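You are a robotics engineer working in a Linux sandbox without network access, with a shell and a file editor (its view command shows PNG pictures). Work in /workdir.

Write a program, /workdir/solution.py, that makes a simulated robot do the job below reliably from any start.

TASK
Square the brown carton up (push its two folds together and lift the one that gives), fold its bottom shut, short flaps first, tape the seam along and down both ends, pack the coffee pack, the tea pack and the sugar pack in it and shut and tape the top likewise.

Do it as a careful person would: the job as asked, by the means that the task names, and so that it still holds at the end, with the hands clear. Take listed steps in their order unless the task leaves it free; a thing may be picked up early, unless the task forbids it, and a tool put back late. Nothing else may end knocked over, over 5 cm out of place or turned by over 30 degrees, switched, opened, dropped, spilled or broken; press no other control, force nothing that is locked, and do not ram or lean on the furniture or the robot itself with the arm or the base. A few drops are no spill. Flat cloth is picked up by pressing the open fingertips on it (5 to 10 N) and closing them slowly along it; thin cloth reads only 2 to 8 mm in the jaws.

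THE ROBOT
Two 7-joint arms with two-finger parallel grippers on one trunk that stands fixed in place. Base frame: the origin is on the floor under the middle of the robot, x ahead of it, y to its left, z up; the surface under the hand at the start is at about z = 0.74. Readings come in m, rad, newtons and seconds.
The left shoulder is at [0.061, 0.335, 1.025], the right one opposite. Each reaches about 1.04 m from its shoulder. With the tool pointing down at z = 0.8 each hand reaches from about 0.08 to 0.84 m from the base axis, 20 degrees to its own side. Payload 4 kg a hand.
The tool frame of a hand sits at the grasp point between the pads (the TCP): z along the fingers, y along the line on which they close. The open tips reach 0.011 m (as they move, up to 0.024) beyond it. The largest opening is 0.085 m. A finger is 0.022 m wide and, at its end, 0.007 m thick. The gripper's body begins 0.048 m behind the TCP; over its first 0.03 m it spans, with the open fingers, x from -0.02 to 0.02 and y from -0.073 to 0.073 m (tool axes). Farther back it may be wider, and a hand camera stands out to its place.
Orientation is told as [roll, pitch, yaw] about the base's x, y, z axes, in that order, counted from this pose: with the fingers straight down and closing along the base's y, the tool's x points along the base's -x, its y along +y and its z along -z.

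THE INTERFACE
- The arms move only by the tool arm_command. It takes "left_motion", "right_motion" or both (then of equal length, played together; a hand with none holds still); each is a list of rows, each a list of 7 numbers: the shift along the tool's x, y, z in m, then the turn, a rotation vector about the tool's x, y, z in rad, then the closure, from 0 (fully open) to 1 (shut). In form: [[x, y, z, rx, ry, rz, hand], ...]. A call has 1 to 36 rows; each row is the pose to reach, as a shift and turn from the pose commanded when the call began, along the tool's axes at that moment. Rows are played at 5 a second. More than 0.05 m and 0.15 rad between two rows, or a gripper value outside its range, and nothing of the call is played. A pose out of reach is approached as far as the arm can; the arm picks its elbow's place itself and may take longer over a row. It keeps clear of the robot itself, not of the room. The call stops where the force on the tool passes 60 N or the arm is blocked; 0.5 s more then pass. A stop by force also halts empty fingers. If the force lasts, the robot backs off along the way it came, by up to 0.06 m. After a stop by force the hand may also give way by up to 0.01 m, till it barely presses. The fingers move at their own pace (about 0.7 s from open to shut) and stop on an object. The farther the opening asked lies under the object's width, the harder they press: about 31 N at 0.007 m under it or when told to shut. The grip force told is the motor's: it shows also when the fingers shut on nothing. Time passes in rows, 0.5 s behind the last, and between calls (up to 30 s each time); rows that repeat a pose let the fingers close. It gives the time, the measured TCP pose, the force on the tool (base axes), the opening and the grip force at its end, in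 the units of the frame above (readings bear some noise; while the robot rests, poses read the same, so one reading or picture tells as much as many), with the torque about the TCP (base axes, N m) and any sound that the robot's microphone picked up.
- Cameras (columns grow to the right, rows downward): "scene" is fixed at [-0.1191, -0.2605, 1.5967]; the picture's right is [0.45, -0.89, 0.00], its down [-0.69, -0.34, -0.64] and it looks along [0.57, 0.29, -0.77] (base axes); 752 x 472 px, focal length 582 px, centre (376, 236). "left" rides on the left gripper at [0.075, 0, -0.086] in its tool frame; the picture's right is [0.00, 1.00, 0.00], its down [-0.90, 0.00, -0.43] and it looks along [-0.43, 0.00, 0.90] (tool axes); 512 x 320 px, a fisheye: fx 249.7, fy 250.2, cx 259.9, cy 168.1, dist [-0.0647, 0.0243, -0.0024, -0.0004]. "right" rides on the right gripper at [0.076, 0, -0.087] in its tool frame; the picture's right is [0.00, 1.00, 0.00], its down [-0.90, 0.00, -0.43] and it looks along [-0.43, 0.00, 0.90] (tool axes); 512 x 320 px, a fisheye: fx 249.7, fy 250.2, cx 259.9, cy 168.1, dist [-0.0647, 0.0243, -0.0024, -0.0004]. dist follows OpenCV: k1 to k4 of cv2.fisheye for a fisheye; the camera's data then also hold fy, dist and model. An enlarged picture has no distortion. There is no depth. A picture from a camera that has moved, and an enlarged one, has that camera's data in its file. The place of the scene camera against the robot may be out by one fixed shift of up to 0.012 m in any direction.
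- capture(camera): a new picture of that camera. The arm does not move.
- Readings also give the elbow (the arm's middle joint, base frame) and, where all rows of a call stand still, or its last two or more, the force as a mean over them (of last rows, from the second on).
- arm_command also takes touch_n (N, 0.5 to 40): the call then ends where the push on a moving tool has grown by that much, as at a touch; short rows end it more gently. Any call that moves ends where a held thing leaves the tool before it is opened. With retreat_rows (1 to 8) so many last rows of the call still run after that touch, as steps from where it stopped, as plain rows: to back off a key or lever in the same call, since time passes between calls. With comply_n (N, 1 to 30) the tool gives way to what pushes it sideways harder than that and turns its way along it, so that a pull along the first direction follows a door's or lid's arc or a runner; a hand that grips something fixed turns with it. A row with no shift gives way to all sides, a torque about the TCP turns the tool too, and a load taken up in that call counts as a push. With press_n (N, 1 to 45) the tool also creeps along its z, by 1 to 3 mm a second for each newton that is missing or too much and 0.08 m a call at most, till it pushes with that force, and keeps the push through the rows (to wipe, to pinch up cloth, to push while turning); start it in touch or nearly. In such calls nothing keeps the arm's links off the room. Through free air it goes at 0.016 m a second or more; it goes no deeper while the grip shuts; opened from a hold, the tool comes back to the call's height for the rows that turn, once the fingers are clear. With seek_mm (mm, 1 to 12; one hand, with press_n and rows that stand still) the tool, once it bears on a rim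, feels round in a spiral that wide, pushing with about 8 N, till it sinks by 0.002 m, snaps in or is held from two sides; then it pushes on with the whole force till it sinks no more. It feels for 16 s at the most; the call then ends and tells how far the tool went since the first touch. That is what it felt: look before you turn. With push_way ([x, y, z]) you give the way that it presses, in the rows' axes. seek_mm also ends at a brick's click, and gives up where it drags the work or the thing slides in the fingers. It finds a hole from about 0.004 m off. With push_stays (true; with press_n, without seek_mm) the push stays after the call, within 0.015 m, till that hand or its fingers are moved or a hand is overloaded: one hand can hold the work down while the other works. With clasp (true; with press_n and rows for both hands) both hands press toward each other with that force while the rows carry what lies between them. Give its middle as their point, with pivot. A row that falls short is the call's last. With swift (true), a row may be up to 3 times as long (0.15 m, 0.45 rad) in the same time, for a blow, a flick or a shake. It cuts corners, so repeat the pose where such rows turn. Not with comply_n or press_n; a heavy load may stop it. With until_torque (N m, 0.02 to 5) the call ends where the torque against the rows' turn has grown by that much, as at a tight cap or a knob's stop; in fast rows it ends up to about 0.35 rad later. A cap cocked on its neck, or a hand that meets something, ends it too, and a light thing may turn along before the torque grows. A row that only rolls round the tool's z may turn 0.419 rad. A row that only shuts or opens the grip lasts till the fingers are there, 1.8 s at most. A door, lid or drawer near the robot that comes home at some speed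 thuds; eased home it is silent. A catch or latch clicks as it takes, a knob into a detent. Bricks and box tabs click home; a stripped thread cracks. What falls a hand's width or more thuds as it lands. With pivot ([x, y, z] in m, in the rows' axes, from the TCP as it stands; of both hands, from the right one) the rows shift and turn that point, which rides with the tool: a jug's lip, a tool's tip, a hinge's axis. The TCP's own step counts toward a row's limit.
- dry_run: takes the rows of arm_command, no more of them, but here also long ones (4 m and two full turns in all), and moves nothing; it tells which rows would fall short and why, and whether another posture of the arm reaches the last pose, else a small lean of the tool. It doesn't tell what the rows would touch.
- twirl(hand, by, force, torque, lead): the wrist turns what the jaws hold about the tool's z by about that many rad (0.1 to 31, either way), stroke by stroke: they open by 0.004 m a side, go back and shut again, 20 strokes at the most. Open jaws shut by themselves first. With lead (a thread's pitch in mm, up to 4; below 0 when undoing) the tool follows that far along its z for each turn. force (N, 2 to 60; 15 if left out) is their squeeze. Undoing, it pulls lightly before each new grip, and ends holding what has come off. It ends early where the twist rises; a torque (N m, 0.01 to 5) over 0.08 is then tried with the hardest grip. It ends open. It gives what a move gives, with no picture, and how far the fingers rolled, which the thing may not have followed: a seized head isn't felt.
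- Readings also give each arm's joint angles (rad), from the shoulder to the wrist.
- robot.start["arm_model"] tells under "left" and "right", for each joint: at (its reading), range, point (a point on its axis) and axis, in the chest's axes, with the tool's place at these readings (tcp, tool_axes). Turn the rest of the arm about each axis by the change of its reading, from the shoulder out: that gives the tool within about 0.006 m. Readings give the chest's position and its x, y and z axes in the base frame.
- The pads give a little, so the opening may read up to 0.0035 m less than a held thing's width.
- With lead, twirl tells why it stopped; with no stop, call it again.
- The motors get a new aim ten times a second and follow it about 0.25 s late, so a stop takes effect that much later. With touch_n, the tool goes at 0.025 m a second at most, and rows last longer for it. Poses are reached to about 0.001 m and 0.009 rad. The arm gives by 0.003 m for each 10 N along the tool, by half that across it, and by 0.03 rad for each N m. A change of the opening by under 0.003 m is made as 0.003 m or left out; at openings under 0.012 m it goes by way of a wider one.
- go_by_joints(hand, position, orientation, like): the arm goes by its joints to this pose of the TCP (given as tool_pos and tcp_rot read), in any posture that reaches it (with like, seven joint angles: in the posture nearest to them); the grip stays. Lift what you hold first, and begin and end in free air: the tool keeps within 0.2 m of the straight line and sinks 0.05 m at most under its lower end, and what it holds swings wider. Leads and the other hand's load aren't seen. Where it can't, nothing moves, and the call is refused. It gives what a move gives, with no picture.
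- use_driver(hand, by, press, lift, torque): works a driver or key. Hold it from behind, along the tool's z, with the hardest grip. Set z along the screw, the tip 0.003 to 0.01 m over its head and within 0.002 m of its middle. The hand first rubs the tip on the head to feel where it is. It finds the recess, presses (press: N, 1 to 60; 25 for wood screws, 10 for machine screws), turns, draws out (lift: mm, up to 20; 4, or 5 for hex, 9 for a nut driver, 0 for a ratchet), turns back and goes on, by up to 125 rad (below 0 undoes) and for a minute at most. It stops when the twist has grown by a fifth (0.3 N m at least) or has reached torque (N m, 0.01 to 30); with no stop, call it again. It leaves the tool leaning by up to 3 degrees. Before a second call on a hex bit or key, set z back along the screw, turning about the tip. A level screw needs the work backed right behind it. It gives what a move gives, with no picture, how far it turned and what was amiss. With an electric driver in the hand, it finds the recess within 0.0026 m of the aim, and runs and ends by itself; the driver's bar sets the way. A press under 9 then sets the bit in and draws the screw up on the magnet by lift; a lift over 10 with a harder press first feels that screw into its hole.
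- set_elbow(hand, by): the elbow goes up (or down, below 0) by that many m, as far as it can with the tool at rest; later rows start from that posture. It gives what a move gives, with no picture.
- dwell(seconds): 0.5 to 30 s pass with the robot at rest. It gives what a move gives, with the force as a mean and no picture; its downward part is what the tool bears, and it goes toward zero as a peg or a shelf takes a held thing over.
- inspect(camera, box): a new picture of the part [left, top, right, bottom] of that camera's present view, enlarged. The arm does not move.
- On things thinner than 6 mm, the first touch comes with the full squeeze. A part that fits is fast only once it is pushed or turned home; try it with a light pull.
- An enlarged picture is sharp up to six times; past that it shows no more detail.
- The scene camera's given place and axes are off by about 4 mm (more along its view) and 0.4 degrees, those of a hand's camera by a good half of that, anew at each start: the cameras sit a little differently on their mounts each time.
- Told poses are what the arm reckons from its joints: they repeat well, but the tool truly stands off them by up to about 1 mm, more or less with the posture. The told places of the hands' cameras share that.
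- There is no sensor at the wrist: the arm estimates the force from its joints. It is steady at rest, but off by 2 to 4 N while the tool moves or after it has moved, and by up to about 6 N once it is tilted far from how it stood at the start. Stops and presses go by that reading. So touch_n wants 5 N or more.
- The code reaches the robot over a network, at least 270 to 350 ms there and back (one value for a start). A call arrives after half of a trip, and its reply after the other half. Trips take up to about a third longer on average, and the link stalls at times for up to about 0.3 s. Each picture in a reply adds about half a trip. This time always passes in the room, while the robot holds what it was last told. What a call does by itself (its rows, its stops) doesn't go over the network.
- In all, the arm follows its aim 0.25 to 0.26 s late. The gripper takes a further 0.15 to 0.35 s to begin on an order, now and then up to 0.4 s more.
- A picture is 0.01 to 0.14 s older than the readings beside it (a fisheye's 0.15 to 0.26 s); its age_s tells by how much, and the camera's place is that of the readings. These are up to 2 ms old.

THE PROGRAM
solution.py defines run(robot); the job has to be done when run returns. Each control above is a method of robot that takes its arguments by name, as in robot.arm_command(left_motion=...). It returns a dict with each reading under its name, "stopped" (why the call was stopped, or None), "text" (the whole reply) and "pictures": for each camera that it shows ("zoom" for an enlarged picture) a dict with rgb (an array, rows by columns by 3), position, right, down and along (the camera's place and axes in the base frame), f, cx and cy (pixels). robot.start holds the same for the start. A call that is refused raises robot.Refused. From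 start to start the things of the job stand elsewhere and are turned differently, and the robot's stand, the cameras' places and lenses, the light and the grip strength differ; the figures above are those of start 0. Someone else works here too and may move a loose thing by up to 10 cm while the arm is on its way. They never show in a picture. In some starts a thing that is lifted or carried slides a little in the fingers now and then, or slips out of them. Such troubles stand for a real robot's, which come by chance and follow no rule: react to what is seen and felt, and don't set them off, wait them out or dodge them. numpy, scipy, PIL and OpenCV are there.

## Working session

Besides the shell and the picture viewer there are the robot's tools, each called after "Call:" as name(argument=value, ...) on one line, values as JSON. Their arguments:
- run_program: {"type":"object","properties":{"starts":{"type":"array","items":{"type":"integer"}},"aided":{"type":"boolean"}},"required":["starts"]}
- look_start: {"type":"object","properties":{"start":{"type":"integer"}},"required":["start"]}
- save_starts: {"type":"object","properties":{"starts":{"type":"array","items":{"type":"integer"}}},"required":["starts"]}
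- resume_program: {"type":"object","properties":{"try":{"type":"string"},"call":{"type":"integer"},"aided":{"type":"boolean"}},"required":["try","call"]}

Start 0 reads:
time: 0.0
left_tool_pos: [0.5893, 0.5035, 0.9842]
left_tcp_rot: [0.0, 0.0, 0.0]
left_force: [0.0, 0.0, 0.0]
left_ft_torque: [0.0, 0.0, 0.0]
left_gripper_width: 0.0851
left_grip_force: 0.0
left_joint angles: [0.127, 0.756, 0.944, 1.18, -0.592, 1.475, -2.417]
left_elbow: [0.3508, 0.3011, 1.3272]
right_tool_pos: [0.4511, -0.087, 1.071]
right_tcp_rot: [0.0, 0.0, -0.002]
right_force: [0.0, 0.0, 0.0]
right_ft_torque: [0.0, 0.0, 0.0]
right_gripper_width: 0.0851
right_grip_force: 0.2
right_joint angles: [0.274, 0.396, -0.433, 1.319, 0.164, 1.461, 2.445]
right_elbow: [0.2149, -0.292, 1.414]
chest position: [0.0001, 0.0001, 1.0247]
chest axes: [[1.0, 0.0, 0.0], [0.0, 1.0, 0.0], [0.0, 0.0, 1.0]]
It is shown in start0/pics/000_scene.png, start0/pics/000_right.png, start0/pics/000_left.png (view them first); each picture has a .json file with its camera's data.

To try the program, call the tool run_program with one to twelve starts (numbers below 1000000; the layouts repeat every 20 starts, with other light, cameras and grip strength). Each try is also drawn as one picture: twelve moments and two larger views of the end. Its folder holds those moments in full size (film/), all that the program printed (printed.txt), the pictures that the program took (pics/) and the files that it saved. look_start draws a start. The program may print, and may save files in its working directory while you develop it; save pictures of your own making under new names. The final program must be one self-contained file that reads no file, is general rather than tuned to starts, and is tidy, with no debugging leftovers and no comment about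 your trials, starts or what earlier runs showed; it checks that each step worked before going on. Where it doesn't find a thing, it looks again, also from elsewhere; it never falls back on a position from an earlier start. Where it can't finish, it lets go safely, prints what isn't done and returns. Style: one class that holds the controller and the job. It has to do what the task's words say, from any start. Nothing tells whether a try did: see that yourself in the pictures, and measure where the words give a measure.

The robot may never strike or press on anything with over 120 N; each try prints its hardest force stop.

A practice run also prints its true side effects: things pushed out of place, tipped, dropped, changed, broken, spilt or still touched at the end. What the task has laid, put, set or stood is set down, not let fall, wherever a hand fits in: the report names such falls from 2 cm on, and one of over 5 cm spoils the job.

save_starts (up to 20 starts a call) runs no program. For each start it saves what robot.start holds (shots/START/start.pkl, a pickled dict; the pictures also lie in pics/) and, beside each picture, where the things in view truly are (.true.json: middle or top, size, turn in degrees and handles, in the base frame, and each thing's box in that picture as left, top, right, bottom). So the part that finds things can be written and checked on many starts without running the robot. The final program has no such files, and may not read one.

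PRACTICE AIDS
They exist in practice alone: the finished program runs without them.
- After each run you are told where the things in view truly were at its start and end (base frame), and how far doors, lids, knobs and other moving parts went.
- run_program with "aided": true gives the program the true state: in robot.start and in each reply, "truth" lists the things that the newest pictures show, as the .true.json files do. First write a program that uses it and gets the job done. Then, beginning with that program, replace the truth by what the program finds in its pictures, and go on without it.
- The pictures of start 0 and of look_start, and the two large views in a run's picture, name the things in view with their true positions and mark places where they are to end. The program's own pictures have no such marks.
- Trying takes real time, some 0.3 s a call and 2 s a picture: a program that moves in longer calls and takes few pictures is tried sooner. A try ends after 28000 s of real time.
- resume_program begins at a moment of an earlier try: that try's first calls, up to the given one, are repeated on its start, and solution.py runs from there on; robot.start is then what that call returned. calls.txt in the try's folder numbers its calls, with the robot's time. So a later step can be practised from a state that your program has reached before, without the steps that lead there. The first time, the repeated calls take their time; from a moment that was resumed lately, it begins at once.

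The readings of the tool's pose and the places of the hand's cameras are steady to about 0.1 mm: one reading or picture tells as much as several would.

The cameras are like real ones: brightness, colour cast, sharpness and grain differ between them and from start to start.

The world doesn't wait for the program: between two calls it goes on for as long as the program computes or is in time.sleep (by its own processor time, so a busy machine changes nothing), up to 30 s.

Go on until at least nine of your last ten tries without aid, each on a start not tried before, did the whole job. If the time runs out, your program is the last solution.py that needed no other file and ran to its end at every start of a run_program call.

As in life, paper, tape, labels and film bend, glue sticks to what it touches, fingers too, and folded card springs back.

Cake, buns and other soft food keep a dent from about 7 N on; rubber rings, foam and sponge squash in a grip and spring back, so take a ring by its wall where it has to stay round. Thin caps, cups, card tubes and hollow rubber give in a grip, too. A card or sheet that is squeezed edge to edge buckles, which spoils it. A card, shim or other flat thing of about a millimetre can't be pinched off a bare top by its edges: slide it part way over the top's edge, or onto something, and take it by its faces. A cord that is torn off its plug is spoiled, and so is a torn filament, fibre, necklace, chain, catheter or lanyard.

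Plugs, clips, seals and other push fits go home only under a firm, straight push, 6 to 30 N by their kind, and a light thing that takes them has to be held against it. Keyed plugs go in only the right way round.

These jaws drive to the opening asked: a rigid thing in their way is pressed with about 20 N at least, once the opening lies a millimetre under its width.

```bash
cd /workdir; ls -laR . | head -50; cat start0/pics/*.json; nproc; free -g; python3 -V
```

```text
.:
total 16
drwxr-xr-x  4 agent agent 4096 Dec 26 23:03 .
drwxr-xr-x 22 root  root  4096 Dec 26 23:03 ..
drwxr-xr-x  2 agent agent 4096 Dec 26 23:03 pics
drwxr-xr-x  3 agent agent 4096 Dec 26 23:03 start0

./pics:
total 8
drwxr-xr-x 2 agent agent 4096 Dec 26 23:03 .
drwxr-xr-x 4 agent agent 4096 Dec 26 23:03 ..

./start0:
total 12
drwxr-xr-x 3 agent agent 4096 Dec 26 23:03 .
drwxr-xr-x 4 agent agent 4096 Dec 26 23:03 ..
drwxr-xr-x 2 agent agent 4096 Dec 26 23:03 pics

./start0/pics:
total 1048
drwxr-xr-x 2 agent agent   4096 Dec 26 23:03 .
drwxr-xr-x 3 agent agent   4096 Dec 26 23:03 ..
-rw-r--r-- 1 agent agent    273 Jan  1  1970 000_left.json
-rw-r--r-- 1 agent agent 261917 Jan  1  1970 000_left.png
-rw-r--r-- 1 agent agent    272 Jan  1  1970 000_right.json
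-rw-r--r-- 1 agent agent 234763 Jan  1  1970 000_right.png
-rw-r--r-- 1 agent agent    199 Jan  1  1970 000_scene.json
-rw-r--r-- 1 agent agent 549787 Jan  1  1970 000_scene.png
{"position": [0.5142, 0.5033, 1.0721], "right": [0.0015, 1.0, 0.0021], "down": [0.9031, -0.0022, 0.4293], "along": [0.4293, 0.0012, -0.9031], "f": 249.7, "cx": 259.9, "cy": 168.1, "fy": 250.2, "dist": [-0.0647, 0.0243, -0.0024, -0.0004], "model": "fisheye", "age_s": 0.197}{"position": [0.3752, -0.0866, 1.1582], "right": [0.0025, 1.0, 0.0015], "down": [0.903, -0.0028, 0.4296], "along": [0.4296, 0.0003, -0.903], "f": 249.7, "cx": 259.9, "cy": 168.1, "fy": 250.2, "dist": [-0.0647, 0.0243, -0.0024, -0.0004], "model": "fisheye", "age_s": 0.183}{"position": [-0.1191, -0.2605, 1.5967], "right": [0.447, -0.8945, 0.0], "down": [-0.6862, -0.3429, -0.6415], "along": [0.5738, 0.2868, -0.7671], "f": 582.3, "cx": 376.0, "cy": 236.0, "age_s": 0.078}2
               total        used        free      shared  buff/cache   available
Mem:               3           0           3           0           0           3
Swap:              0           0           0
Python 3.13.15
```

View /workdir/start0/pics/000_scene.png

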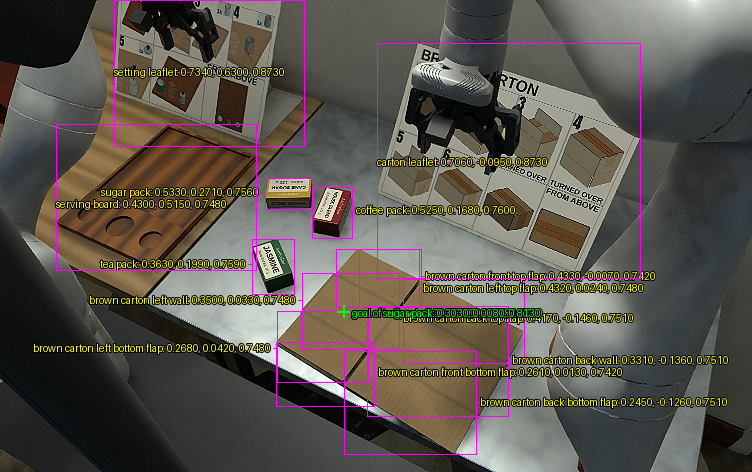

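View /workdir/start0/pics/000_right.png

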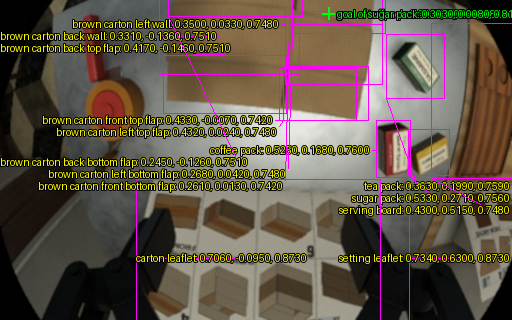

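View /workdir/start0/pics/000_left.png

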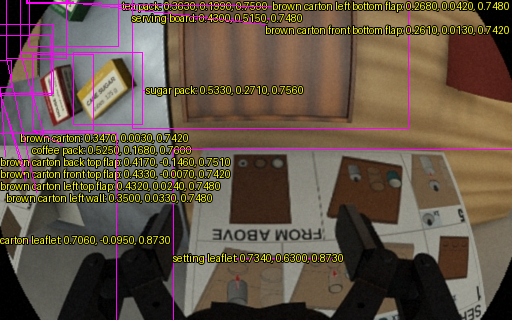

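Call:
save_starts(starts=[0,1,2,3,4,5,6,7,8,9,10,11,12,13,14,15,16,17,18,19])

```text
shots/0: start.pkl, pics/000_scene.true.json, pics/000_right.true.json, pics/000_left.true.json
shots/1: start.pkl, pics/000_scene.true.json, pics/000_right.true.json, pics/000_left.true.json
shots/2: start.pkl, pics/000_scene.true.json, pics/000_right.true.json, pics/000_left.true.json
shots/3: start.pkl, pics/000_scene.true.json, pics/000_right.true.json, pics/000_left.true.json
shots/4: start.pkl, pics/000_scene.true.json, pics/000_right.true.json, pics/000_left.true.json
shots/5: start.pkl, pics/000_scene.true.json, pics/000_right.true.json, pics/000_left.true.json
shots/6: start.pkl, pics/000_scene.true.json, pics/000_right.true.json, pics/000_left.true.json
shots/7: start.pkl, pics/000_scene.true.json, pics/000_right.true.json, pics/000_left.true.json
shots/8: start.pkl, pics/000_scene.true.json, pics/000_right.true.json, pics/000_left.true.json
shots/9: start.pkl, pics/000_scene.true.json, pics/000_right.true.json, pics/000_left.true.json
shots/10: start.pkl, pics/000_scene.true.json, pics/000_right.true.json, pics/000_left.true.json
shots/11: start.pkl, pics/000_scene.true.json, pics/000_right.true.json, pics/000_left.true.json
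shots/12: start.pkl, pics/000_scene.true.json, pics/000_right.true.json, pics/000_left.true.json
shots/13: start.pkl, pics/000_scene.true.json, pics/000_right.true.json, pics/000_left.true.json
shots/14: start.pkl, pics/000_scene.true.json, pics/000_right.true.json, pics/000_left.true.json
shots/15: start.pkl, pics/000_scene.true.json, pics/000_right.true.json, pics/000_left.true.json
shots/16: start.pkl, pics/000_scene.true.json, pics/000_right.true.json, pics/000_left.true.json
shots/17: start.pkl, pics/000_scene.true.json, pics/000_right.true.json, pics/000_left.true.json
shots/18: start.pkl, pics/000_scene.true.json, pics/000_right.true.json, pics/000_left.true.json
shots/19: start.pkl, pics/000_scene.true.json, pics/000_right.true.json, pics/000_left.true.json
```

```bash
cd /workdir; ls shots/0 shots/0/pics; python3 -c "
import json,pickle
for c in ['scene','right','left']:
    d=json.load(open(f'shots/0/pics/000_{c}.true.json'))
    print(c)
    for x in (d if isinstance(d,list) else d.items()): print('  ',x)
s=pickle.load(open('shots/0/start.pkl','rb'))
for k,v in s.items():
    if k!='pictures': print(k, v)
print({k:{kk:(vv if kk!='rgb' else vv.shape) for kk,vv in v.items()} for k,v in s['pictures'].items()})
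"; pip list 2>/dev/null
```

```text
shots/0:
pics
start.pkl

shots/0/pics:
000_left.json
000_left.png
000_left.true.json
000_right.json
000_right.png
000_right.true.json
000_scene.json
000_scene.png
000_scene.true.json
scene
   ('time_s', 0.0)
   ('things', [{'name': 'brown carton', 'centre': [0.347, 0.003, 0.742], 'size': [0.2, 0.101, 0.004], 'yaw': -96.0, 'tilt': 0, 'foot_top_z': [0.74, 0.743]}, {'name': 'coffee pack', 'centre': [0.525, 0.168, 0.76], 'size': [0.09, 0.052, 0.04], 'yaw': -167.0, 'tilt': 0, 'foot_top_z': [0.74, 0.78], 'box': [312, 187, 352, 238]}, {'name': 'brown carton inside', 'top': [0.303, 0.008, 0.813], 'size': [0.188, 0.128], 'yaw': -96.0}, {'name': 'tea pack', 'centre': [0.363, 0.199, 0.759], 'size': [0.085, 0.05, 0.038], 'yaw': -129.0, 'tilt': 0, 'foot_top_z': [0.74, 0.778], 'box': [252, 239, 294, 294]}, {'name': 'sugar pack', 'centre': [0.533, 0.271, 0.756], 'size': [0.088, 0.054, 0.032], 'yaw': 118.0, 'tilt': 0, 'foot_top_z': [0.74, 0.772], 'box': [265, 178, 313, 209]}, {'name': 'setting leaflet', 'centre': [0.734, 0.63, 0.873], 'size': [0.42, 0.193, 0.265], 'yaw': -90.0, 'tilt': 0, 'foot_top_z': [0.74, 1.005], 'box': [114, 0, 304, 146]}, {'name': 'serving board', 'centre': [0.43, 0.515, 0.748], 'size': [0.236, 0.33, 0.016], 'yaw': -90.0, 'tilt': 0, 'foot_top_z': [0.74, 0.756], 'box': [56, 124, 256, 270]}, {'name': 'brown carton back top flap', 'centre': [0.417, -0.146, 0.751], 'handles': [[0.444, -0.149, 0.751]], 'moves': 'turns', 'axis': [0.11, 0.99, 0.0], 'pivot': [0.381, -0.142, 0.751], 'now': 0.0, 'shut_open': [90.0, 0.0], 'box': [403, 279, 524, 363]}, {'name': 'brown carton front top flap', 'centre': [0.433, -0.007, 0.742], 'handles': [[0.46, -0.01, 0.742]], 'moves': 'turns', 'axis': [-0.11, -0.99, 0.0], 'pivot': [0.397, -0.003, 0.742], 'now':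 0.0, 'shut_open': [90.0, 0.0], 'box': [359, 249, 421, 307]}, {'name': 'brown carton left top flap', 'centre': [0.432, 0.024, 0.748], 'handles': [[0.459, 0.021, 0.748]], 'moves': 'turns', 'axis': [0.11, 0.99, -0.03], 'pivot': [0.397, 0.028, 0.748], 'now': 0.0, 'shut_open': [90.0, 0.0], 'box': [336, 249, 419, 307]}, {'name': 'brown carton back wall', 'centre': [0.331, -0.136, 0.751], 'moves': 'turns', 'axis': [-0.99, 0.11, 0.0], 'pivot': [0.32, -0.235, 0.749], 'now': 178.0, 'shut_open': [90.0, 0.0], 'box': [367, 306, 508, 416]}, {'name': 'carton leaflet', 'centre': [0.706, -0.095, 0.873], 'size': [0.42, 0.193, 0.265], 'yaw': -94.0, 'tilt': 0, 'foot_top_z': [0.74, 1.005], 'box': [377, 43, 640, 278]}, {'name': 'brown carton left wall', 'centre': [0.35, 0.033, 0.748], 'moves': 'turns', 'axis': [-0.99, 0.11, 0.0], 'pivot': [0.342, -0.037, 0.749], 'now': 2.0, 'shut_open': [90.0, 0.0], 'box': [302, 273, 399, 349]}, {'name': 'brown carton back bottom flap', 'centre': [0.245, -0.126, 0.751], 'handles': [[0.215, -0.155, 0.751]], 'moves': 'turns', 'axis': [-0.11, -0.99, 0.0], 'pivot': [0.281, -0.13, 0.751], 'now': 0.0, 'shut_open': [90.0, 0.0], 'box': [344, 351, 476, 454]}, {'name': 'brown carton left bottom flap', 'centre': [0.268, 0.042, 0.748], 'handles': [[0.239, 0.023, 0.749]], 'moves': 'turns', 'axis': [-0.11, -0.99, 0.03], 'pivot': [0.304, 0.038, 0.748], 'now': 0.0, 'shut_open': [90.0, 0.0], 'box': [277, 311, 368, 382]}, {'name': 'brown carton front bottom flap', 'centre': [0.261, 0.013, 0.742], 'handles': [[0.238, 0.048, 0.742]], 'moves': 'turns', 'axis': [0.11, 0.99, 0.0], 'pivot': [0.297, 0.009, 0.742], 'now': 0.0, 'shut_open': [90.0, 0.0], 'box': [276, 342, 374, 406]}])
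right
   ('time_s', 0.0)
   ('things', [{'name': 'brown carton', 'centre': [0.347, 0.003, 0.742], 'size': [0.2, 0.101, 0.004], 'yaw': -96.0, 'tilt': 0, 'foot_top_z': [0.74, 0.743]}, {'name': 'coffee pack', 'centre': [0.525, 0.168, 0.76], 'size': [0.09, 0.052, 0.04], 'yaw': -167.0, 'tilt': 0, 'foot_top_z': [0.74, 0.78], 'box': [376, 120, 410, 177]}, {'name': 'brown carton inside', 'top': [0.303, 0.008, 0.813], 'size': [0.188, 0.128], 'yaw': -96.0}, {'name': 'tea pack', 'centre': [0.363, 0.199, 0.759], 'size': [0.085, 0.05, 0.038], 'yaw': -129.0, 'tilt': 0, 'foot_top_z': [0.74, 0.778], 'box': [386, 34, 444, 98]}, {'name': 'sugar pack', 'centre': [0.533, 0.271, 0.756], 'size': [0.088, 0.054, 0.032], 'yaw': 118.0, 'tilt': 0, 'foot_top_z': [0.74, 0.772], 'box': [408, 129, 449, 175]}, {'name': 'setting leaflet', 'centre': [0.734, 0.63, 0.873], 'size': [0.42, 0.193, 0.265], 'yaw': -90.0, 'tilt': 0, 'foot_top_z': [0.74, 1.005], 'box': [409, 183, 529, 333]}, {'name': 'serving board', 'centre': [0.43, 0.515, 0.748], 'size': [0.236, 0.33, 0.016], 'yaw': -90.0, 'tilt': 0, 'foot_top_z': [0.74, 0.756], 'box': [431, 23, 529, 178]}, {'name': 'brown carton back top flap', 'centre': [0.417, -0.146, 0.751], 'handles': [[0.444, -0.149, 0.751]], 'moves': 'turns', 'axis': [0.11, 0.99, 0.0], 'pivot': [0.381, -0.142, 0.751], 'now': 0.0, 'shut_open': [90.0, 0.0], 'box': [163, 55, 286, 113]}, {'name': 'brown carton front top flap', 'centre': [0.433, -0.007, 0.742], 'handles': [[0.46, -0.01, 0.742]], 'moves': 'turns', 'axis': [-0.11, -0.99, 0.0], 'pivot': [0.397, -0.003, 0.742], 'now': 0.0, 'shut_open': [90.0, 0.0], 'box': [279, 68, 356, 120]}, {'name': 'brown carton left top flap', 'centre': [0.432, 0.024, 0.748], 'handles': [[0.459, 0.021, 0.748]], 'moves': 'turns', 'axis': [0.11, 0.99, -0.03],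 'pivot': [0.397, 0.028, 0.748], 'now': 0.0, 'shut_open': [90.0, 0.0], 'box': [283, 66, 368, 120]}, {'name': 'brown carton back wall', 'centre': [0.331, -0.136, 0.751], 'moves': 'turns', 'axis': [-0.99, 0.11, 0.0], 'pivot': [0.32, -0.235, 0.749], 'now': 178.0, 'shut_open': [90.0, 0.0], 'box': [159, -3, 299, 74]}, {'name': 'carton leaflet', 'centre': [0.706, -0.095, 0.873], 'size': [0.42, 0.193, 0.265], 'yaw': -94.0, 'tilt': 0, 'foot_top_z': [0.74, 1.005], 'box': [136, 179, 380, 337]}, {'name': 'brown carton left wall', 'centre': [0.35, 0.033, 0.748], 'moves': 'turns', 'axis': [-0.99, 0.11, 0.0], 'pivot': [0.342, -0.037, 0.749], 'now': 2.0, 'shut_open': [90.0, 0.0], 'box': [285, 11, 382, 84]}, {'name': 'brown carton back bottom flap', 'centre': [0.245, -0.126, 0.751], 'handles': [[0.215, -0.155, 0.751]], 'moves': 'turns', 'axis': [-0.11, -0.99, 0.0], 'pivot': [0.281, -0.13, 0.751], 'now': 0.0, 'shut_open': [90.0, 0.0], 'box': [168, -38, 302, 16]}, {'name': 'brown carton left bottom flap', 'centre': [0.268, 0.042, 0.748], 'handles': [[0.239, 0.023, 0.749]], 'moves': 'turns', 'axis': [-0.11, -0.99, 0.03], 'pivot': [0.304, 0.038, 0.748], 'now': 0.0, 'shut_open': [90.0, 0.0], 'box': [292, -26, 385, 33]}, {'name': 'brown carton front bottom flap', 'centre': [0.261, 0.013, 0.742], 'handles': [[0.238, 0.048, 0.742]], 'moves': 'turns', 'axis': [0.11, 0.99, 0.0], 'pivot': [0.297, 0.009, 0.742], 'now': 0.0, 'shut_open': [90.0, 0.0], 'box': [289, -26, 382, 24]}])
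left
   ('time_s', 0.0)
   ('things', [{'name': 'brown carton', 'centre': [0.347, 0.003, 0.742], 'size': [0.2, 0.101, 0.004], 'yaw': -96.0, 'tilt': 0, 'foot_top_z': [0.74, 0.743], 'box': [20, -22, 66, 52]}, {'name': 'coffee pack', 'centre': [0.525, 0.168, 0.76], 'size': [0.09, 0.052, 0.04], 'yaw': -167.0, 'tilt': 0, 'foot_top_z': [0.74, 0.78], 'box': [32, 54, 93, 130]}, {'name': 'brown carton inside', 'top': [0.303, 0.008, 0.813], 'size': [0.188, 0.128], 'yaw': -96.0}, {'name': 'tea pack', 'centre': [0.363, 0.199, 0.759], 'size': [0.085, 0.05, 0.038], 'yaw': -129.0, 'tilt': 0, 'foot_top_z': [0.74, 0.778], 'box': [29, -50, 118, 46]}, {'name': 'sugar pack', 'centre': [0.533, 0.271, 0.756], 'size': [0.088, 0.054, 0.032], 'yaw': 118.0, 'tilt': 0, 'foot_top_z': [0.74, 0.772], 'box': [73, 52, 142, 124]}, {'name': 'setting leaflet', 'centre': [0.734, 0.63, 0.873], 'size': [0.42, 0.193, 0.265], 'yaw': -90.0, 'tilt': 0, 'foot_top_z': [0.74, 1.005], 'box': [173, 149, 513, 373]}, {'name': 'serving board', 'centre': [0.43, 0.515, 0.748], 'size': [0.236, 0.33, 0.016], 'yaw': -90.0, 'tilt': 0, 'foot_top_z': [0.74, 0.756], 'box': [132, -86, 408, 128]}, {'name': 'brown carton back top flap', 'centre': [0.417, -0.146, 0.751], 'handles': [[0.444, -0.149, 0.751]], 'moves': 'turns', 'axis': [0.11, 0.99, 0.0], 'pivot': [0.381, -0.142, 0.751], 'now': 0.0, 'shut_open': [90.0, 0.0], 'box': [-1, 60, 11, 87]}, {'name': 'brown carton front top flap', 'centre': [0.433, -0.007, 0.742], 'handles': [[0.46, -0.01, 0.742]], 'moves': 'turns', 'axis': [-0.11, -0.99, 0.0], 'pivot': [0.397, -0.003, 0.742], 'now': 0.0, 'shut_open': [90.0, 0.0], 'box': [-3, 35, 51, 95]}, {'name': 'brown carton left top flap', 'centre': [0.432, 0.024, 0.748], 'handles': [[0.459, 0.021, 0.748]], 'moves': 'turns', 'axis': [0.11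, 0.99, -0.03], 'pivot': [0.397, 0.028, 0.748], 'now': 0.0, 'shut_open': [90.0, 0.0], 'box': [-2, 24, 53, 93]}, {'name': 'brown carton back wall', 'centre': [0.331, -0.136, 0.751], 'moves': 'turns', 'axis': [-0.99, 0.11, 0.0], 'pivot': [0.32, -0.235, 0.749], 'now': 178.0, 'shut_open': [90.0, 0.0]}, {'name': 'carton leaflet', 'centre': [0.706, -0.095, 0.873], 'size': [0.42, 0.193, 0.265], 'yaw': -94.0, 'tilt': 0, 'foot_top_z': [0.74, 1.005], 'box': [-9, 133, 116, 350]}, {'name': 'brown carton left wall', 'centre': [0.35, 0.033, 0.748], 'moves': 'turns', 'axis': [-0.99, 0.11, 0.0], 'pivot': [0.342, -0.037, 0.749], 'now': 2.0, 'shut_open': [90.0, 0.0], 'box': [6, -23, 66, 58]}, {'name': 'brown carton back bottom flap', 'centre': [0.245, -0.126, 0.751], 'handles': [[0.215, -0.155, 0.751]], 'moves': 'turns', 'axis': [-0.11, -0.99, 0.0], 'pivot': [0.281, -0.13, 0.751], 'now': 0.0, 'shut_open': [90.0, 0.0]}, {'name': 'brown carton left bottom flap', 'centre': [0.268, 0.042, 0.748], 'handles': [[0.239, 0.023, 0.749]], 'moves': 'turns', 'axis': [-0.11, -0.99, 0.03], 'pivot': [0.304, 0.038, 0.748], 'now': 0.0, 'shut_open': [90.0, 0.0], 'box': [26, -50, 67, 3]}, {'name': 'brown carton front bottom flap', 'centre': [0.261, 0.013, 0.742], 'handles': [[0.238, 0.048, 0.742]], 'moves': 'turns', 'axis': [0.11, 0.99, 0.0], 'pivot': [0.297, 0.009, 0.742], 'now': 0.0, 'shut_open': [90.0, 0.0], 'box': [27, -52, 69, 2]}])
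stopped None
text time: 0.0
left_tool_pos: [0.5893, 0.5035, 0.9842]
left_tcp_rot: [0.0, 0.0, 0.0]
left_force: [0.0, 0.0, 0.0]
left_ft_torque: [0.0, 0.0, 0.0]
left_gripper_width: 0.0851
left_grip_force: 0.0
left_joint angles: [0.127, 0.756, 0.944, 1.18, -0.592, 1.475, -2.417]
left_elbow: [0.3508, 0.3011, 1.3272]
right_tool_pos: [0.4511, -0.087, 1.071]
right_tcp_rot: [0.0, 0.0, -0.002]
right_force: [0.0, 0.0, 0.0]
right_ft_torque: [0.0, 0.0, 0.0]
right_gripper_width: 0.0851
right_grip_force: 0.2
right_joint angles: [0.274, 0.396, -0.433, 1.319, 0.164, 1.461, 2.445]
right_elbow: [0.2149, -0.292, 1.414]
chest position: [0.0001, 0.0001, 1.0247]
chest axes: [[1.0, 0.0, 0.0], [0.0, 1.0, 0.0], [0.0, 0.0, 1.0]]
time 0.0
left_tool_pos [0.5893, 0.5035, 0.9842]
left_tcp_rot [0.0, 0.0, 0.0]
left_force [0.0, 0.0, 0.0]
left_ft_torque [0.0, 0.0, 0.0]
left_gripper_width 0.0851
left_grip_force 0.0
left_joint angles [0.127, 0.756, 0.944, 1.18, -0.592, 1.475, -2.417]
left_elbow [0.3508, 0.3011, 1.3272]
right_tool_pos [0.4511, -0.087, 1.071]
right_tcp_rot [0.0, 0.0, -0.002]
right_force [0.0, 0.0, 0.0]
right_ft_torque [0.0, 0.0, 0.0]
right_gripper_width 0.0851
right_grip_force 0.2
right_joint angles [0.274, 0.396, -0.433, 1.319, 0.164, 1.461, 2.445]
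right_elbow [0.2149, -0.292, 1.414]
chest position [0.0001, 0.0001, 1.0247]
chest axes [[1.0, 0.0, 0.0], [0.0, 1.0, 0.0], [0.0, 0.0, 1.0]]
arm_model {'left': {'at': [0.12811, 0.75643, 0.94405, 1.17967, -0.59202, 1.47533, -2.41815], 'range': [[-3.05433, 3.05433], [-2.19911, 2.19911], [-3.05433, 3.05433], [0.03491, 2.53073], [-3.05433, 3.05433], [-2.04204, 2.04204], [-3.05433, 3.05433]], 'point': [[0.06, 0.33, -0.1284], [0.0607, 0.3353, 0.0], [0.2047, 0.3232, 0.153], [0.3512, 0.3006, 0.3024], [0.51, 0.4337, 0.2791], [0.5892, 0.5033, 0.269], [0.5893, 0.5033, 0.1016]], 'axis': [[0.0, 0.0, -1.0], [0.1278, 0.9918, 0.0], [0.6808, -0.0877, 0.7272], [-0.5092, 0.657, 0.5559], [0.7463, 0.6588, -0.095], [-0.6618, 0.7497, 0.0004], [-0.0001, 0.0005, -1.0]], 'slides': [False, False, False, False, False, False, False], 'tcp': [0.5893, 0.5034, -0.0405], 'tool_axes': [[-1.0, 0.0003, 0.0001], [0.0003, 1.0, 0.0005], [-0.0001, 0.0005, -1.0]]}, 'right': {'at': [0.27489, 0.39584, -0.43197, 1.31947, 0.16319, 1.46084, 2.44503], 'range': [[-3.05433, 3.05433], [-2.19911, 2.19911], [-3.05433, 3.05433], [0.03491, 2.53073], [-3.05433, 3.05433], [-2.04204, 2.04204], [-3.05433, 3.05433]], 'point': [[0.06, -0.33, -0.1284], [0.0615, -0.3352, 0.0], [0.1413, -0.3193, 0.1941], [0.2154, -0.2924, 0.3892], [0.3706, -0.1548, 0.3674], [0.4513, -0.0872, 0.3558], [0.4512, -0.0871, 0.1883]], 'axis': [[0.0, 0.0, 1.0], [-0.2714, 0.9625, 0.0], [-0.3712, -0.1046, -0.9226], [-0.6183, 0.7692, 0.1615], [-0.7634, -0.6366, 0.1097], [-0.6405, 0.768, -0.0001], [0.0, 0.0, 1.0]], 'slides': [False, False, False, False, False, False, False], 'tcp': [0.4512, -0.0871, 0.0463], 'tool_axes': [[-1.0, 0.0016, 0.0], [0.0016, 1.0, 0.0], [0.0, 0.0, -1.0]]}}
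{'scene': {'position': array([-0.1191, -0.2605,  1.5967]), 'right': array([ 0.447 , -0.8945,  0.    ]), 'down': array([-0.6862, -0.3429, -0.6415]), 'along': array([ 0.5738,  0.2868, -0.7671]), 'f': 582.3, 'cx': 376.0, 'cy': 236.0, 'age_s': 0.078, 'rgb': (472, 752, 3)}, 'right': {'position': array([ 0.3752, -0.0866,  1.1582]), 'right': array([0.0025, 1.    , 0.0015]), 'down': array([ 0.903 , -0.0028,  0.4296]), 'along': array([ 4.296e-01,  3.000e-04, -9.030e-01]), 'f': 249.7, 'cx': 259.9, 'cy': 168.1, 'fy': 250.2, 'dist': array([-0.0647,  0.0243, -0.0024, -0.0004]), 'model': 'fisheye', 'age_s': 0.183, 'rgb': (320, 512, 3)}, 'left': {'position': array([0.5142, 0.5033, 1.0721]), 'right': array([0.0015, 1.    , 0.0021]), 'down': array([ 0.9031, -0.0022,  0.4293]), 'along': array([ 0.4293,  0.0012, -0.9031]), 'f': 249.7, 'cx': 259.9, 'cy': 168.1, 'fy': 250.2, 'dist': array([-0.0647,  0.0243, -0.0024, -0.0004]), 'model': 'fisheye', 'age_s': 0.197, 'rgb': (320, 512, 3)}}
```

```bash
cd /workdir; mkdir -p tmp; python3 -c "
from PIL import Image
for k in range(2):
  W=Image.new('RGB',(752*2,472*3))
  for i in range(6):
    W.paste(Image.open(f'shots/{i+6*k}/pics/000_scene.png'),((i%2)*752,(i//2)*472))
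  W.save(f'tmp/m{k}.png')
"
```

```text
(no output)
```

View /workdir/tmp/m0.png

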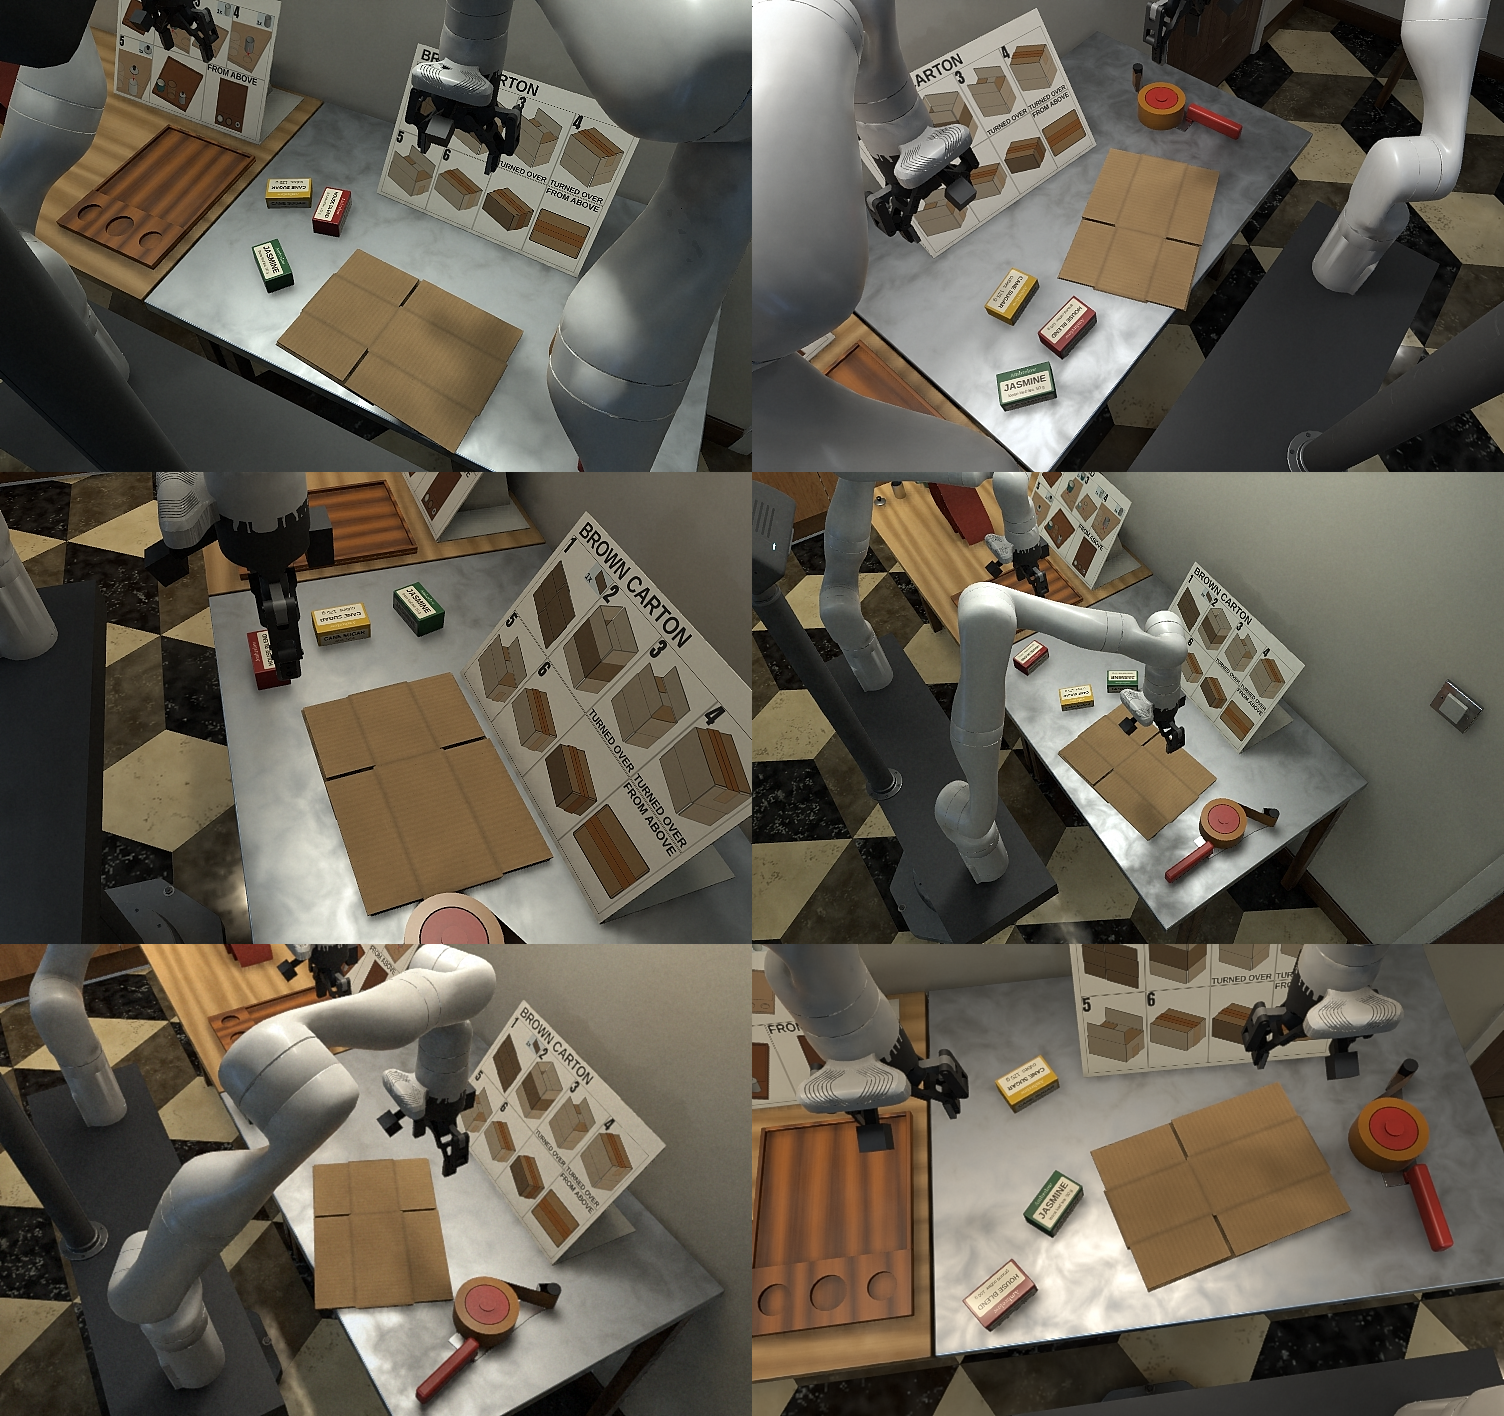

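```bash
cd /workdir; python3 -c "
import json,pickle
for i in range(20):
    T={}
    for c in ['scene','right','left']:
        for x in json.load(open(f'shots/{i}/pics/000_{c}.true.json'))['things']: T[x['name']]=x
    s=pickle.load(open(f'shots/{i}/start.pkl','rb'))
    print('START',i, s['left_tool_pos'],s['right_tool_pos'], s['chest position'], s['pictures']['scene']['position'])
    for n,x in T.items():
        if 'moves' in x: continue
        print('   ',n,x.get('centre',x.get('top')),x['size'],x['yaw'], x.get('foot_top_z'))
" > tmp/layouts.txt; head -90 tmp/layouts.txt; cut -c5-22 tmp/layouts.txt | sed 's/\[.*//' | sort | uniq -c | sort -rn | head -30
```

```text
START 0 [0.5893, 0.5035, 0.9842] [0.4511, -0.087, 1.071] [0.0001, 0.0001, 1.0247] [-0.1191 -0.2605  1.5967]
    brown carton [0.347, 0.003, 0.742] [0.2, 0.101, 0.004] -96.0 [0.74, 0.743]
    coffee pack [0.525, 0.168, 0.76] [0.09, 0.052, 0.04] -167.0 [0.74, 0.78]
    brown carton inside [0.303, 0.008, 0.813] [0.188, 0.128] -96.0 None
    tea pack [0.363, 0.199, 0.759] [0.085, 0.05, 0.038] -129.0 [0.74, 0.778]
    sugar pack [0.533, 0.271, 0.756] [0.088, 0.054, 0.032] 118.0 [0.74, 0.772]
    setting leaflet [0.734, 0.63, 0.873] [0.42, 0.193, 0.265] -90.0 [0.74, 1.005]
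    serving board [0.43, 0.515, 0.748] [0.236, 0.33, 0.016] -90.0 [0.74, 0.756]
    carton leaflet [0.706, -0.095, 0.873] [0.42, 0.193, 0.265] -94.0 [0.74, 1.005]
START 1 [0.53, 0.1188, 1.0181] [0.4457, -0.3101, 1.0755] [-0.0001, 0.0002, 1.0248] [0.0858 0.2835 1.5658]
    brown carton [0.387, -0.133, 0.742] [0.2, 0.101, 0.004] -69.0 [0.74, 0.743]
    coffee pack [0.378, 0.068, 0.76] [0.09, 0.052, 0.04] 88.0 [0.74, 0.78]
    brown carton inside [0.346, -0.149, 0.813] [0.188, 0.128] -69.0 None
    tea pack [0.363, 0.184, 0.759] [0.085, 0.05, 0.038] -127.0 [0.74, 0.778]
    sugar pack [0.497, 0.082, 0.756] [0.088, 0.054, 0.032] 101.0 [0.74, 0.772]
    carton leaflet [0.745, -0.108, 0.873] [0.42, 0.193, 0.265] -98.0 [0.74, 1.005]
    red tape gun [0.53, -0.482, 0.769] [0.307, 0.125, 0.058] 3.0 [0.74, 0.798]
    serving board [0.48, 0.415, 0.748] [0.236, 0.33, 0.016] -90.0 [0.74, 0.756]
START 2 [0.4774, 0.2592, 1.0136] [0.4495, -0.0976, 1.0687] [0.0, -0.0001, 1.0248] [ 0.4297 -0.5513  1.5042]
    brown carton [0.597, -0.014, 0.742] [0.2, 0.101, 0.004] -86.0 [0.74, 0.743]
    coffee pack [0.437, 0.176, 0.76] [0.09, 0.052, 0.04] 91.0 [0.74, 0.78]
    brown carton inside [0.552, -0.017, 0.813] [0.188, 0.128] -86.0 None
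    tea pack [0.696, 0.23, 0.759] [0.085, 0.05, 0.038] -75.0 [0.74, 0.778]
    sugar pack [0.563, 0.228, 0.756] [0.088, 0.054, 0.032] -179.0 [0.74, 0.772]
    serving board [0.58, 0.515, 0.748] [0.236, 0.33, 0.016] -90.0 [0.74, 0.756]
    red tape gun [0.537, -0.336, 0.769] [0.307, 0.125, 0.058] 3.0 [0.74, 0.798]
START 3 [0.4532, 0.0773, 1.0737] [0.4878, -0.3935, 0.9968] [-0.0001, -0.0001, 1.0248] [-0.0109 -0.9758  2.1904]
    brown carton [0.479, -0.249, 0.742] [0.2, 0.101, 0.004] -82.0 [0.74, 0.743]
    coffee pack [0.444, 0.13, 0.76] [0.09, 0.052, 0.04] -164.0 [0.74, 0.78]
    brown carton inside [0.434, -0.256, 0.813] [0.188, 0.128] -82.0 None
    tea pack [0.608, -0.086, 0.759] [0.085, 0.05, 0.038] 145.0 [0.74, 0.778]
    sugar pack [0.475, -0.058, 0.756] [0.088, 0.054, 0.032] 156.0 [0.74, 0.772]
    red tape gun [0.521, -0.583, 0.769] [0.307, 0.125, 0.058] 1.0 [0.74, 0.798]
    carton leaflet [0.826, -0.232, 0.873] [0.42, 0.193, 0.265] -91.0 [0.74, 1.005]
    serving board [0.53, 0.365, 0.748] [0.236, 0.33, 0.016] -90.0 [0.74, 0.756]
START 4 [0.5305, 0.1166, 1.0058] [0.5151, -0.2994, 1.005] [0.0001, 0.0, 1.0248] [ 0.1183 -0.8571  1.7755]
    brown carton [0.477, -0.167, 0.742] [0.2, 0.101, 0.004] -113.0 [0.74, 0.743]
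    coffee pack [0.404, 0.046, 0.76] [0.09, 0.052, 0.04] 16.0 [0.74, 0.78]
    brown carton inside [0.436, -0.15, 0.813] [0.188, 0.128] -113.0 None
    tea pack [0.351, 0.186, 0.759] [0.085, 0.05, 0.038] 96.0 [0.74, 0.778]
    sugar pack [0.51, 0.113, 0.756] [0.088, 0.054, 0.032] -91.0 [0.74, 0.772]
    red tape gun [0.493, -0.504, 0.769] [0.307, 0.125, 0.058] 16.0 [0.74, 0.798]
START 5 [0.4768, 0.2599, 1.0375] [0.5082, -0.1933, 1.0164] [-0.0, 0.0, 1.0249] [0.1143 0.0684 1.6647]
    brown carton [0.446, -0.056, 0.742] [0.2, 0.101, 0.004] -76.0 [0.74, 0.743]
    coffee pack [0.324, 0.219, 0.76] [0.09, 0.052, 0.04] 125.0 [0.74, 0.78]
    brown carton inside [0.403, -0.067, 0.813] [0.188, 0.128] -76.0 None
    tea pack [0.453, 0.131, 0.759] [0.085, 0.05, 0.038] -40.0 [0.74, 0.778]
    sugar pack [0.668, 0.156, 0.756] [0.088, 0.054, 0.032] 117.0 [0.74, 0.772]
    carton leaflet [0.766, -0.149, 0.873] [0.42, 0.193, 0.265] -92.0 [0.74, 1.005]
    red tape gun [0.457, -0.407, 0.769] [0.307, 0.125, 0.058] 0.0 [0.74, 0.798]
    serving board [0.48, 0.465, 0.748] [0.236, 0.33, 0.016] -90.0 [0.74, 0.756]
START 6 [0.4242, 0.179, 1.0744] [0.4993, -0.2144, 1.0116] [0.0001, -0.0, 1.025] [ 0.2483 -0.6656  1.4692]
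    coffee pack [0.494, 0.106, 0.76] [0.09, 0.052, 0.04] 6.0 [0.74, 0.78]
    brown carton inside [0.535, -0.136, 0.813] [0.188, 0.128] -115.0 None
    tea pack [0.492, 0.198, 0.759] [0.085, 0.05, 0.038] -88.0 [0.74, 0.778]
    sugar pack [0.655, 0.046, 0.756] [0.088, 0.054, 0.032] 102.0 [0.74, 0.772]
    carton leaflet [0.834, -0.185, 0.873] [0.42, 0.193, 0.265] -90.0 [0.74, 1.005]
START 7 [0.5034, 0.2044, 1.0359] [0.5404, -0.3183, 0.9803] [0.0001, -0.0, 1.0249] [ 0.3827 -0.7182  1.4043]
    brown carton [0.493, -0.123, 0.742] [0.2, 0.101, 0.004] -54.0 [0.74, 0.743]
    coffee pack [0.43, 0.086, 0.76] [0.09, 0.052, 0.04] -125.0 [0.74, 0.78]
    brown carton inside [0.456, -0.149, 0.813] [0.188, 0.128] -54.0 None
    tea pack [0.608, 0.074, 0.759] [0.085, 0.05, 0.038] 173.0 [0.74, 0.778]
    sugar pack [0.652, 0.199, 0.756] [0.088, 0.054, 0.032] 62.0 [0.74, 0.772]
    red tape gun [0.68, -0.52, 0.769] [0.307, 0.125, 0.058] 9.0 [0.74, 0.798]
START 8 [0.48, 0.2555, 1.0228] [0.5177, -0.1654, 0.979] [0.0001, -0.0001, 1.025] [ 0.3695 -0.6195  1.4648]
    brown carton [0.551, -0.068, 0.742] [0.2, 0.101, 0.004] -81.0 [0.74, 0.743]
    coffee pack [0.409, 0.087, 0.76] [0.09, 0.052, 0.04] 87.0 [0.74, 0.78]
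    brown carton inside [0.507, -0.075, 0.813] [0.188, 0.128] -81.0 None
    tea pack [0.469, 0.196, 0.759] [0.085, 0.05, 0.038] -149.0 [0.74, 0.778]
    sugar pack [0.679, 0.097, 0.756] [0.088, 0.054, 0.032] -84.0 [0.74, 0.772]
START 9 [0.5496, 0.3023, 0.987] [0.434, -0.1516, 1.0484] [-0.0001, -0.0001, 1.0249] [0.1281 0.5247 1.4853]
    brown carton [0.442, -0.033, 0.742] [0.2, 0.101, 0.004] -54.0 [0.74, 0.743]
    coffee pack [0.518, 0.15, 0.76] [0.09, 0.052, 0.04] -46.0 [0.74, 0.78]
    brown carton inside [0.406, -0.059, 0.813] [0.188, 0.128] -54.0 None
    tea pack [0.654, 0.247, 0.759] [0.085, 0.05, 0.038] 115.0 [0.74, 0.778]
    sugar pack [0.639, 0.12, 0.756] [0.088, 0.054, 0.032] 24.0 [0.74, 0.772]
    serving board [0.53, 0.465, 0.748] [0.236, 0.33, 0.016] -90.0 [0.74, 0.756]
    setting leaflet [0.834, 0.58, 0.873] [0.42, 0.193, 0.265] -90.0 [0.74, 1.005]
    carton leaflet [0.822, -0.099, 0.873] [0.42, 0.193, 0.265] -92.0 [0.74, 1.005]
START 10 [0.5186, 0.1617, 0.9896] [0.4818, -0.2511, 1.0204] [-0.0001, 0.0001, 1.0247] [ 0.1494 -0.7367  1.3847]
    brown carton [0.411, -0.113, 0.742] [0.2, 0.101, 0.004] -87.0 [0.74, 0.743]
    coffee pack [0.395, 0.167, 0.76] [0.09, 0.052, 0.04] 95.0 [0.74, 0.78]
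    brown carton inside [0.366, -0.115, 0.813] [0.188, 0.128] -87.0 None
    tea pack [0.556, 0.083, 0.759] [0.085, 0.05, 0.038] 105.0 [0.74, 0.778]
    sugar pack [0.683, 0.17, 0.756] [0.088, 0.054, 0.032] 131.0 [0.74, 0.772]
    serving board [0.53, 0.415, 0.748] [0.236, 0.33, 0.016] -90.0 [0.74, 0.756]
START 11 [0.5208, 0.155, 1.0061] [0.5549, -0.2851, 0.9837] [0.0002, -0.0001, 1.0247] [0.3548 0.0587 1.6495]
    coffee pack [0.476, 0.044, 0.76] [0.09, 0.052, 0.04] -29.0 [0.74, 0.78]
    brown carton inside [0.609, -0.11, 0.813] [0.188, 0.128] -131.0 None
    tea pack [0.638, 0.1, 0.759] [0.085, 0.05, 0.038] -83.0 [0.74, 0.778]
     20 tea pack 
     20 sugar pack 
     20 coffee pack 
     20 brown carton insid
     18 brown carton 
     14 serving board 
     12 red tape gun 
     11 carton leaflet 
      2 setting leaflet 
      1 T 9 
      1 T 8 
      1 T 7 
      1 T 6 
      1 T 5 
      1 T 4 
      1 T 3 
      1 T 2 
      1 T 19 
      1 T 18 
      1 T 17 
      1 T 16 
      1 T 15 
      1 T 14 
      1 T 13 
      1 T 12 
      1 T 11 
      1 T 10 
      1 T 1 
      1 T 0 
```

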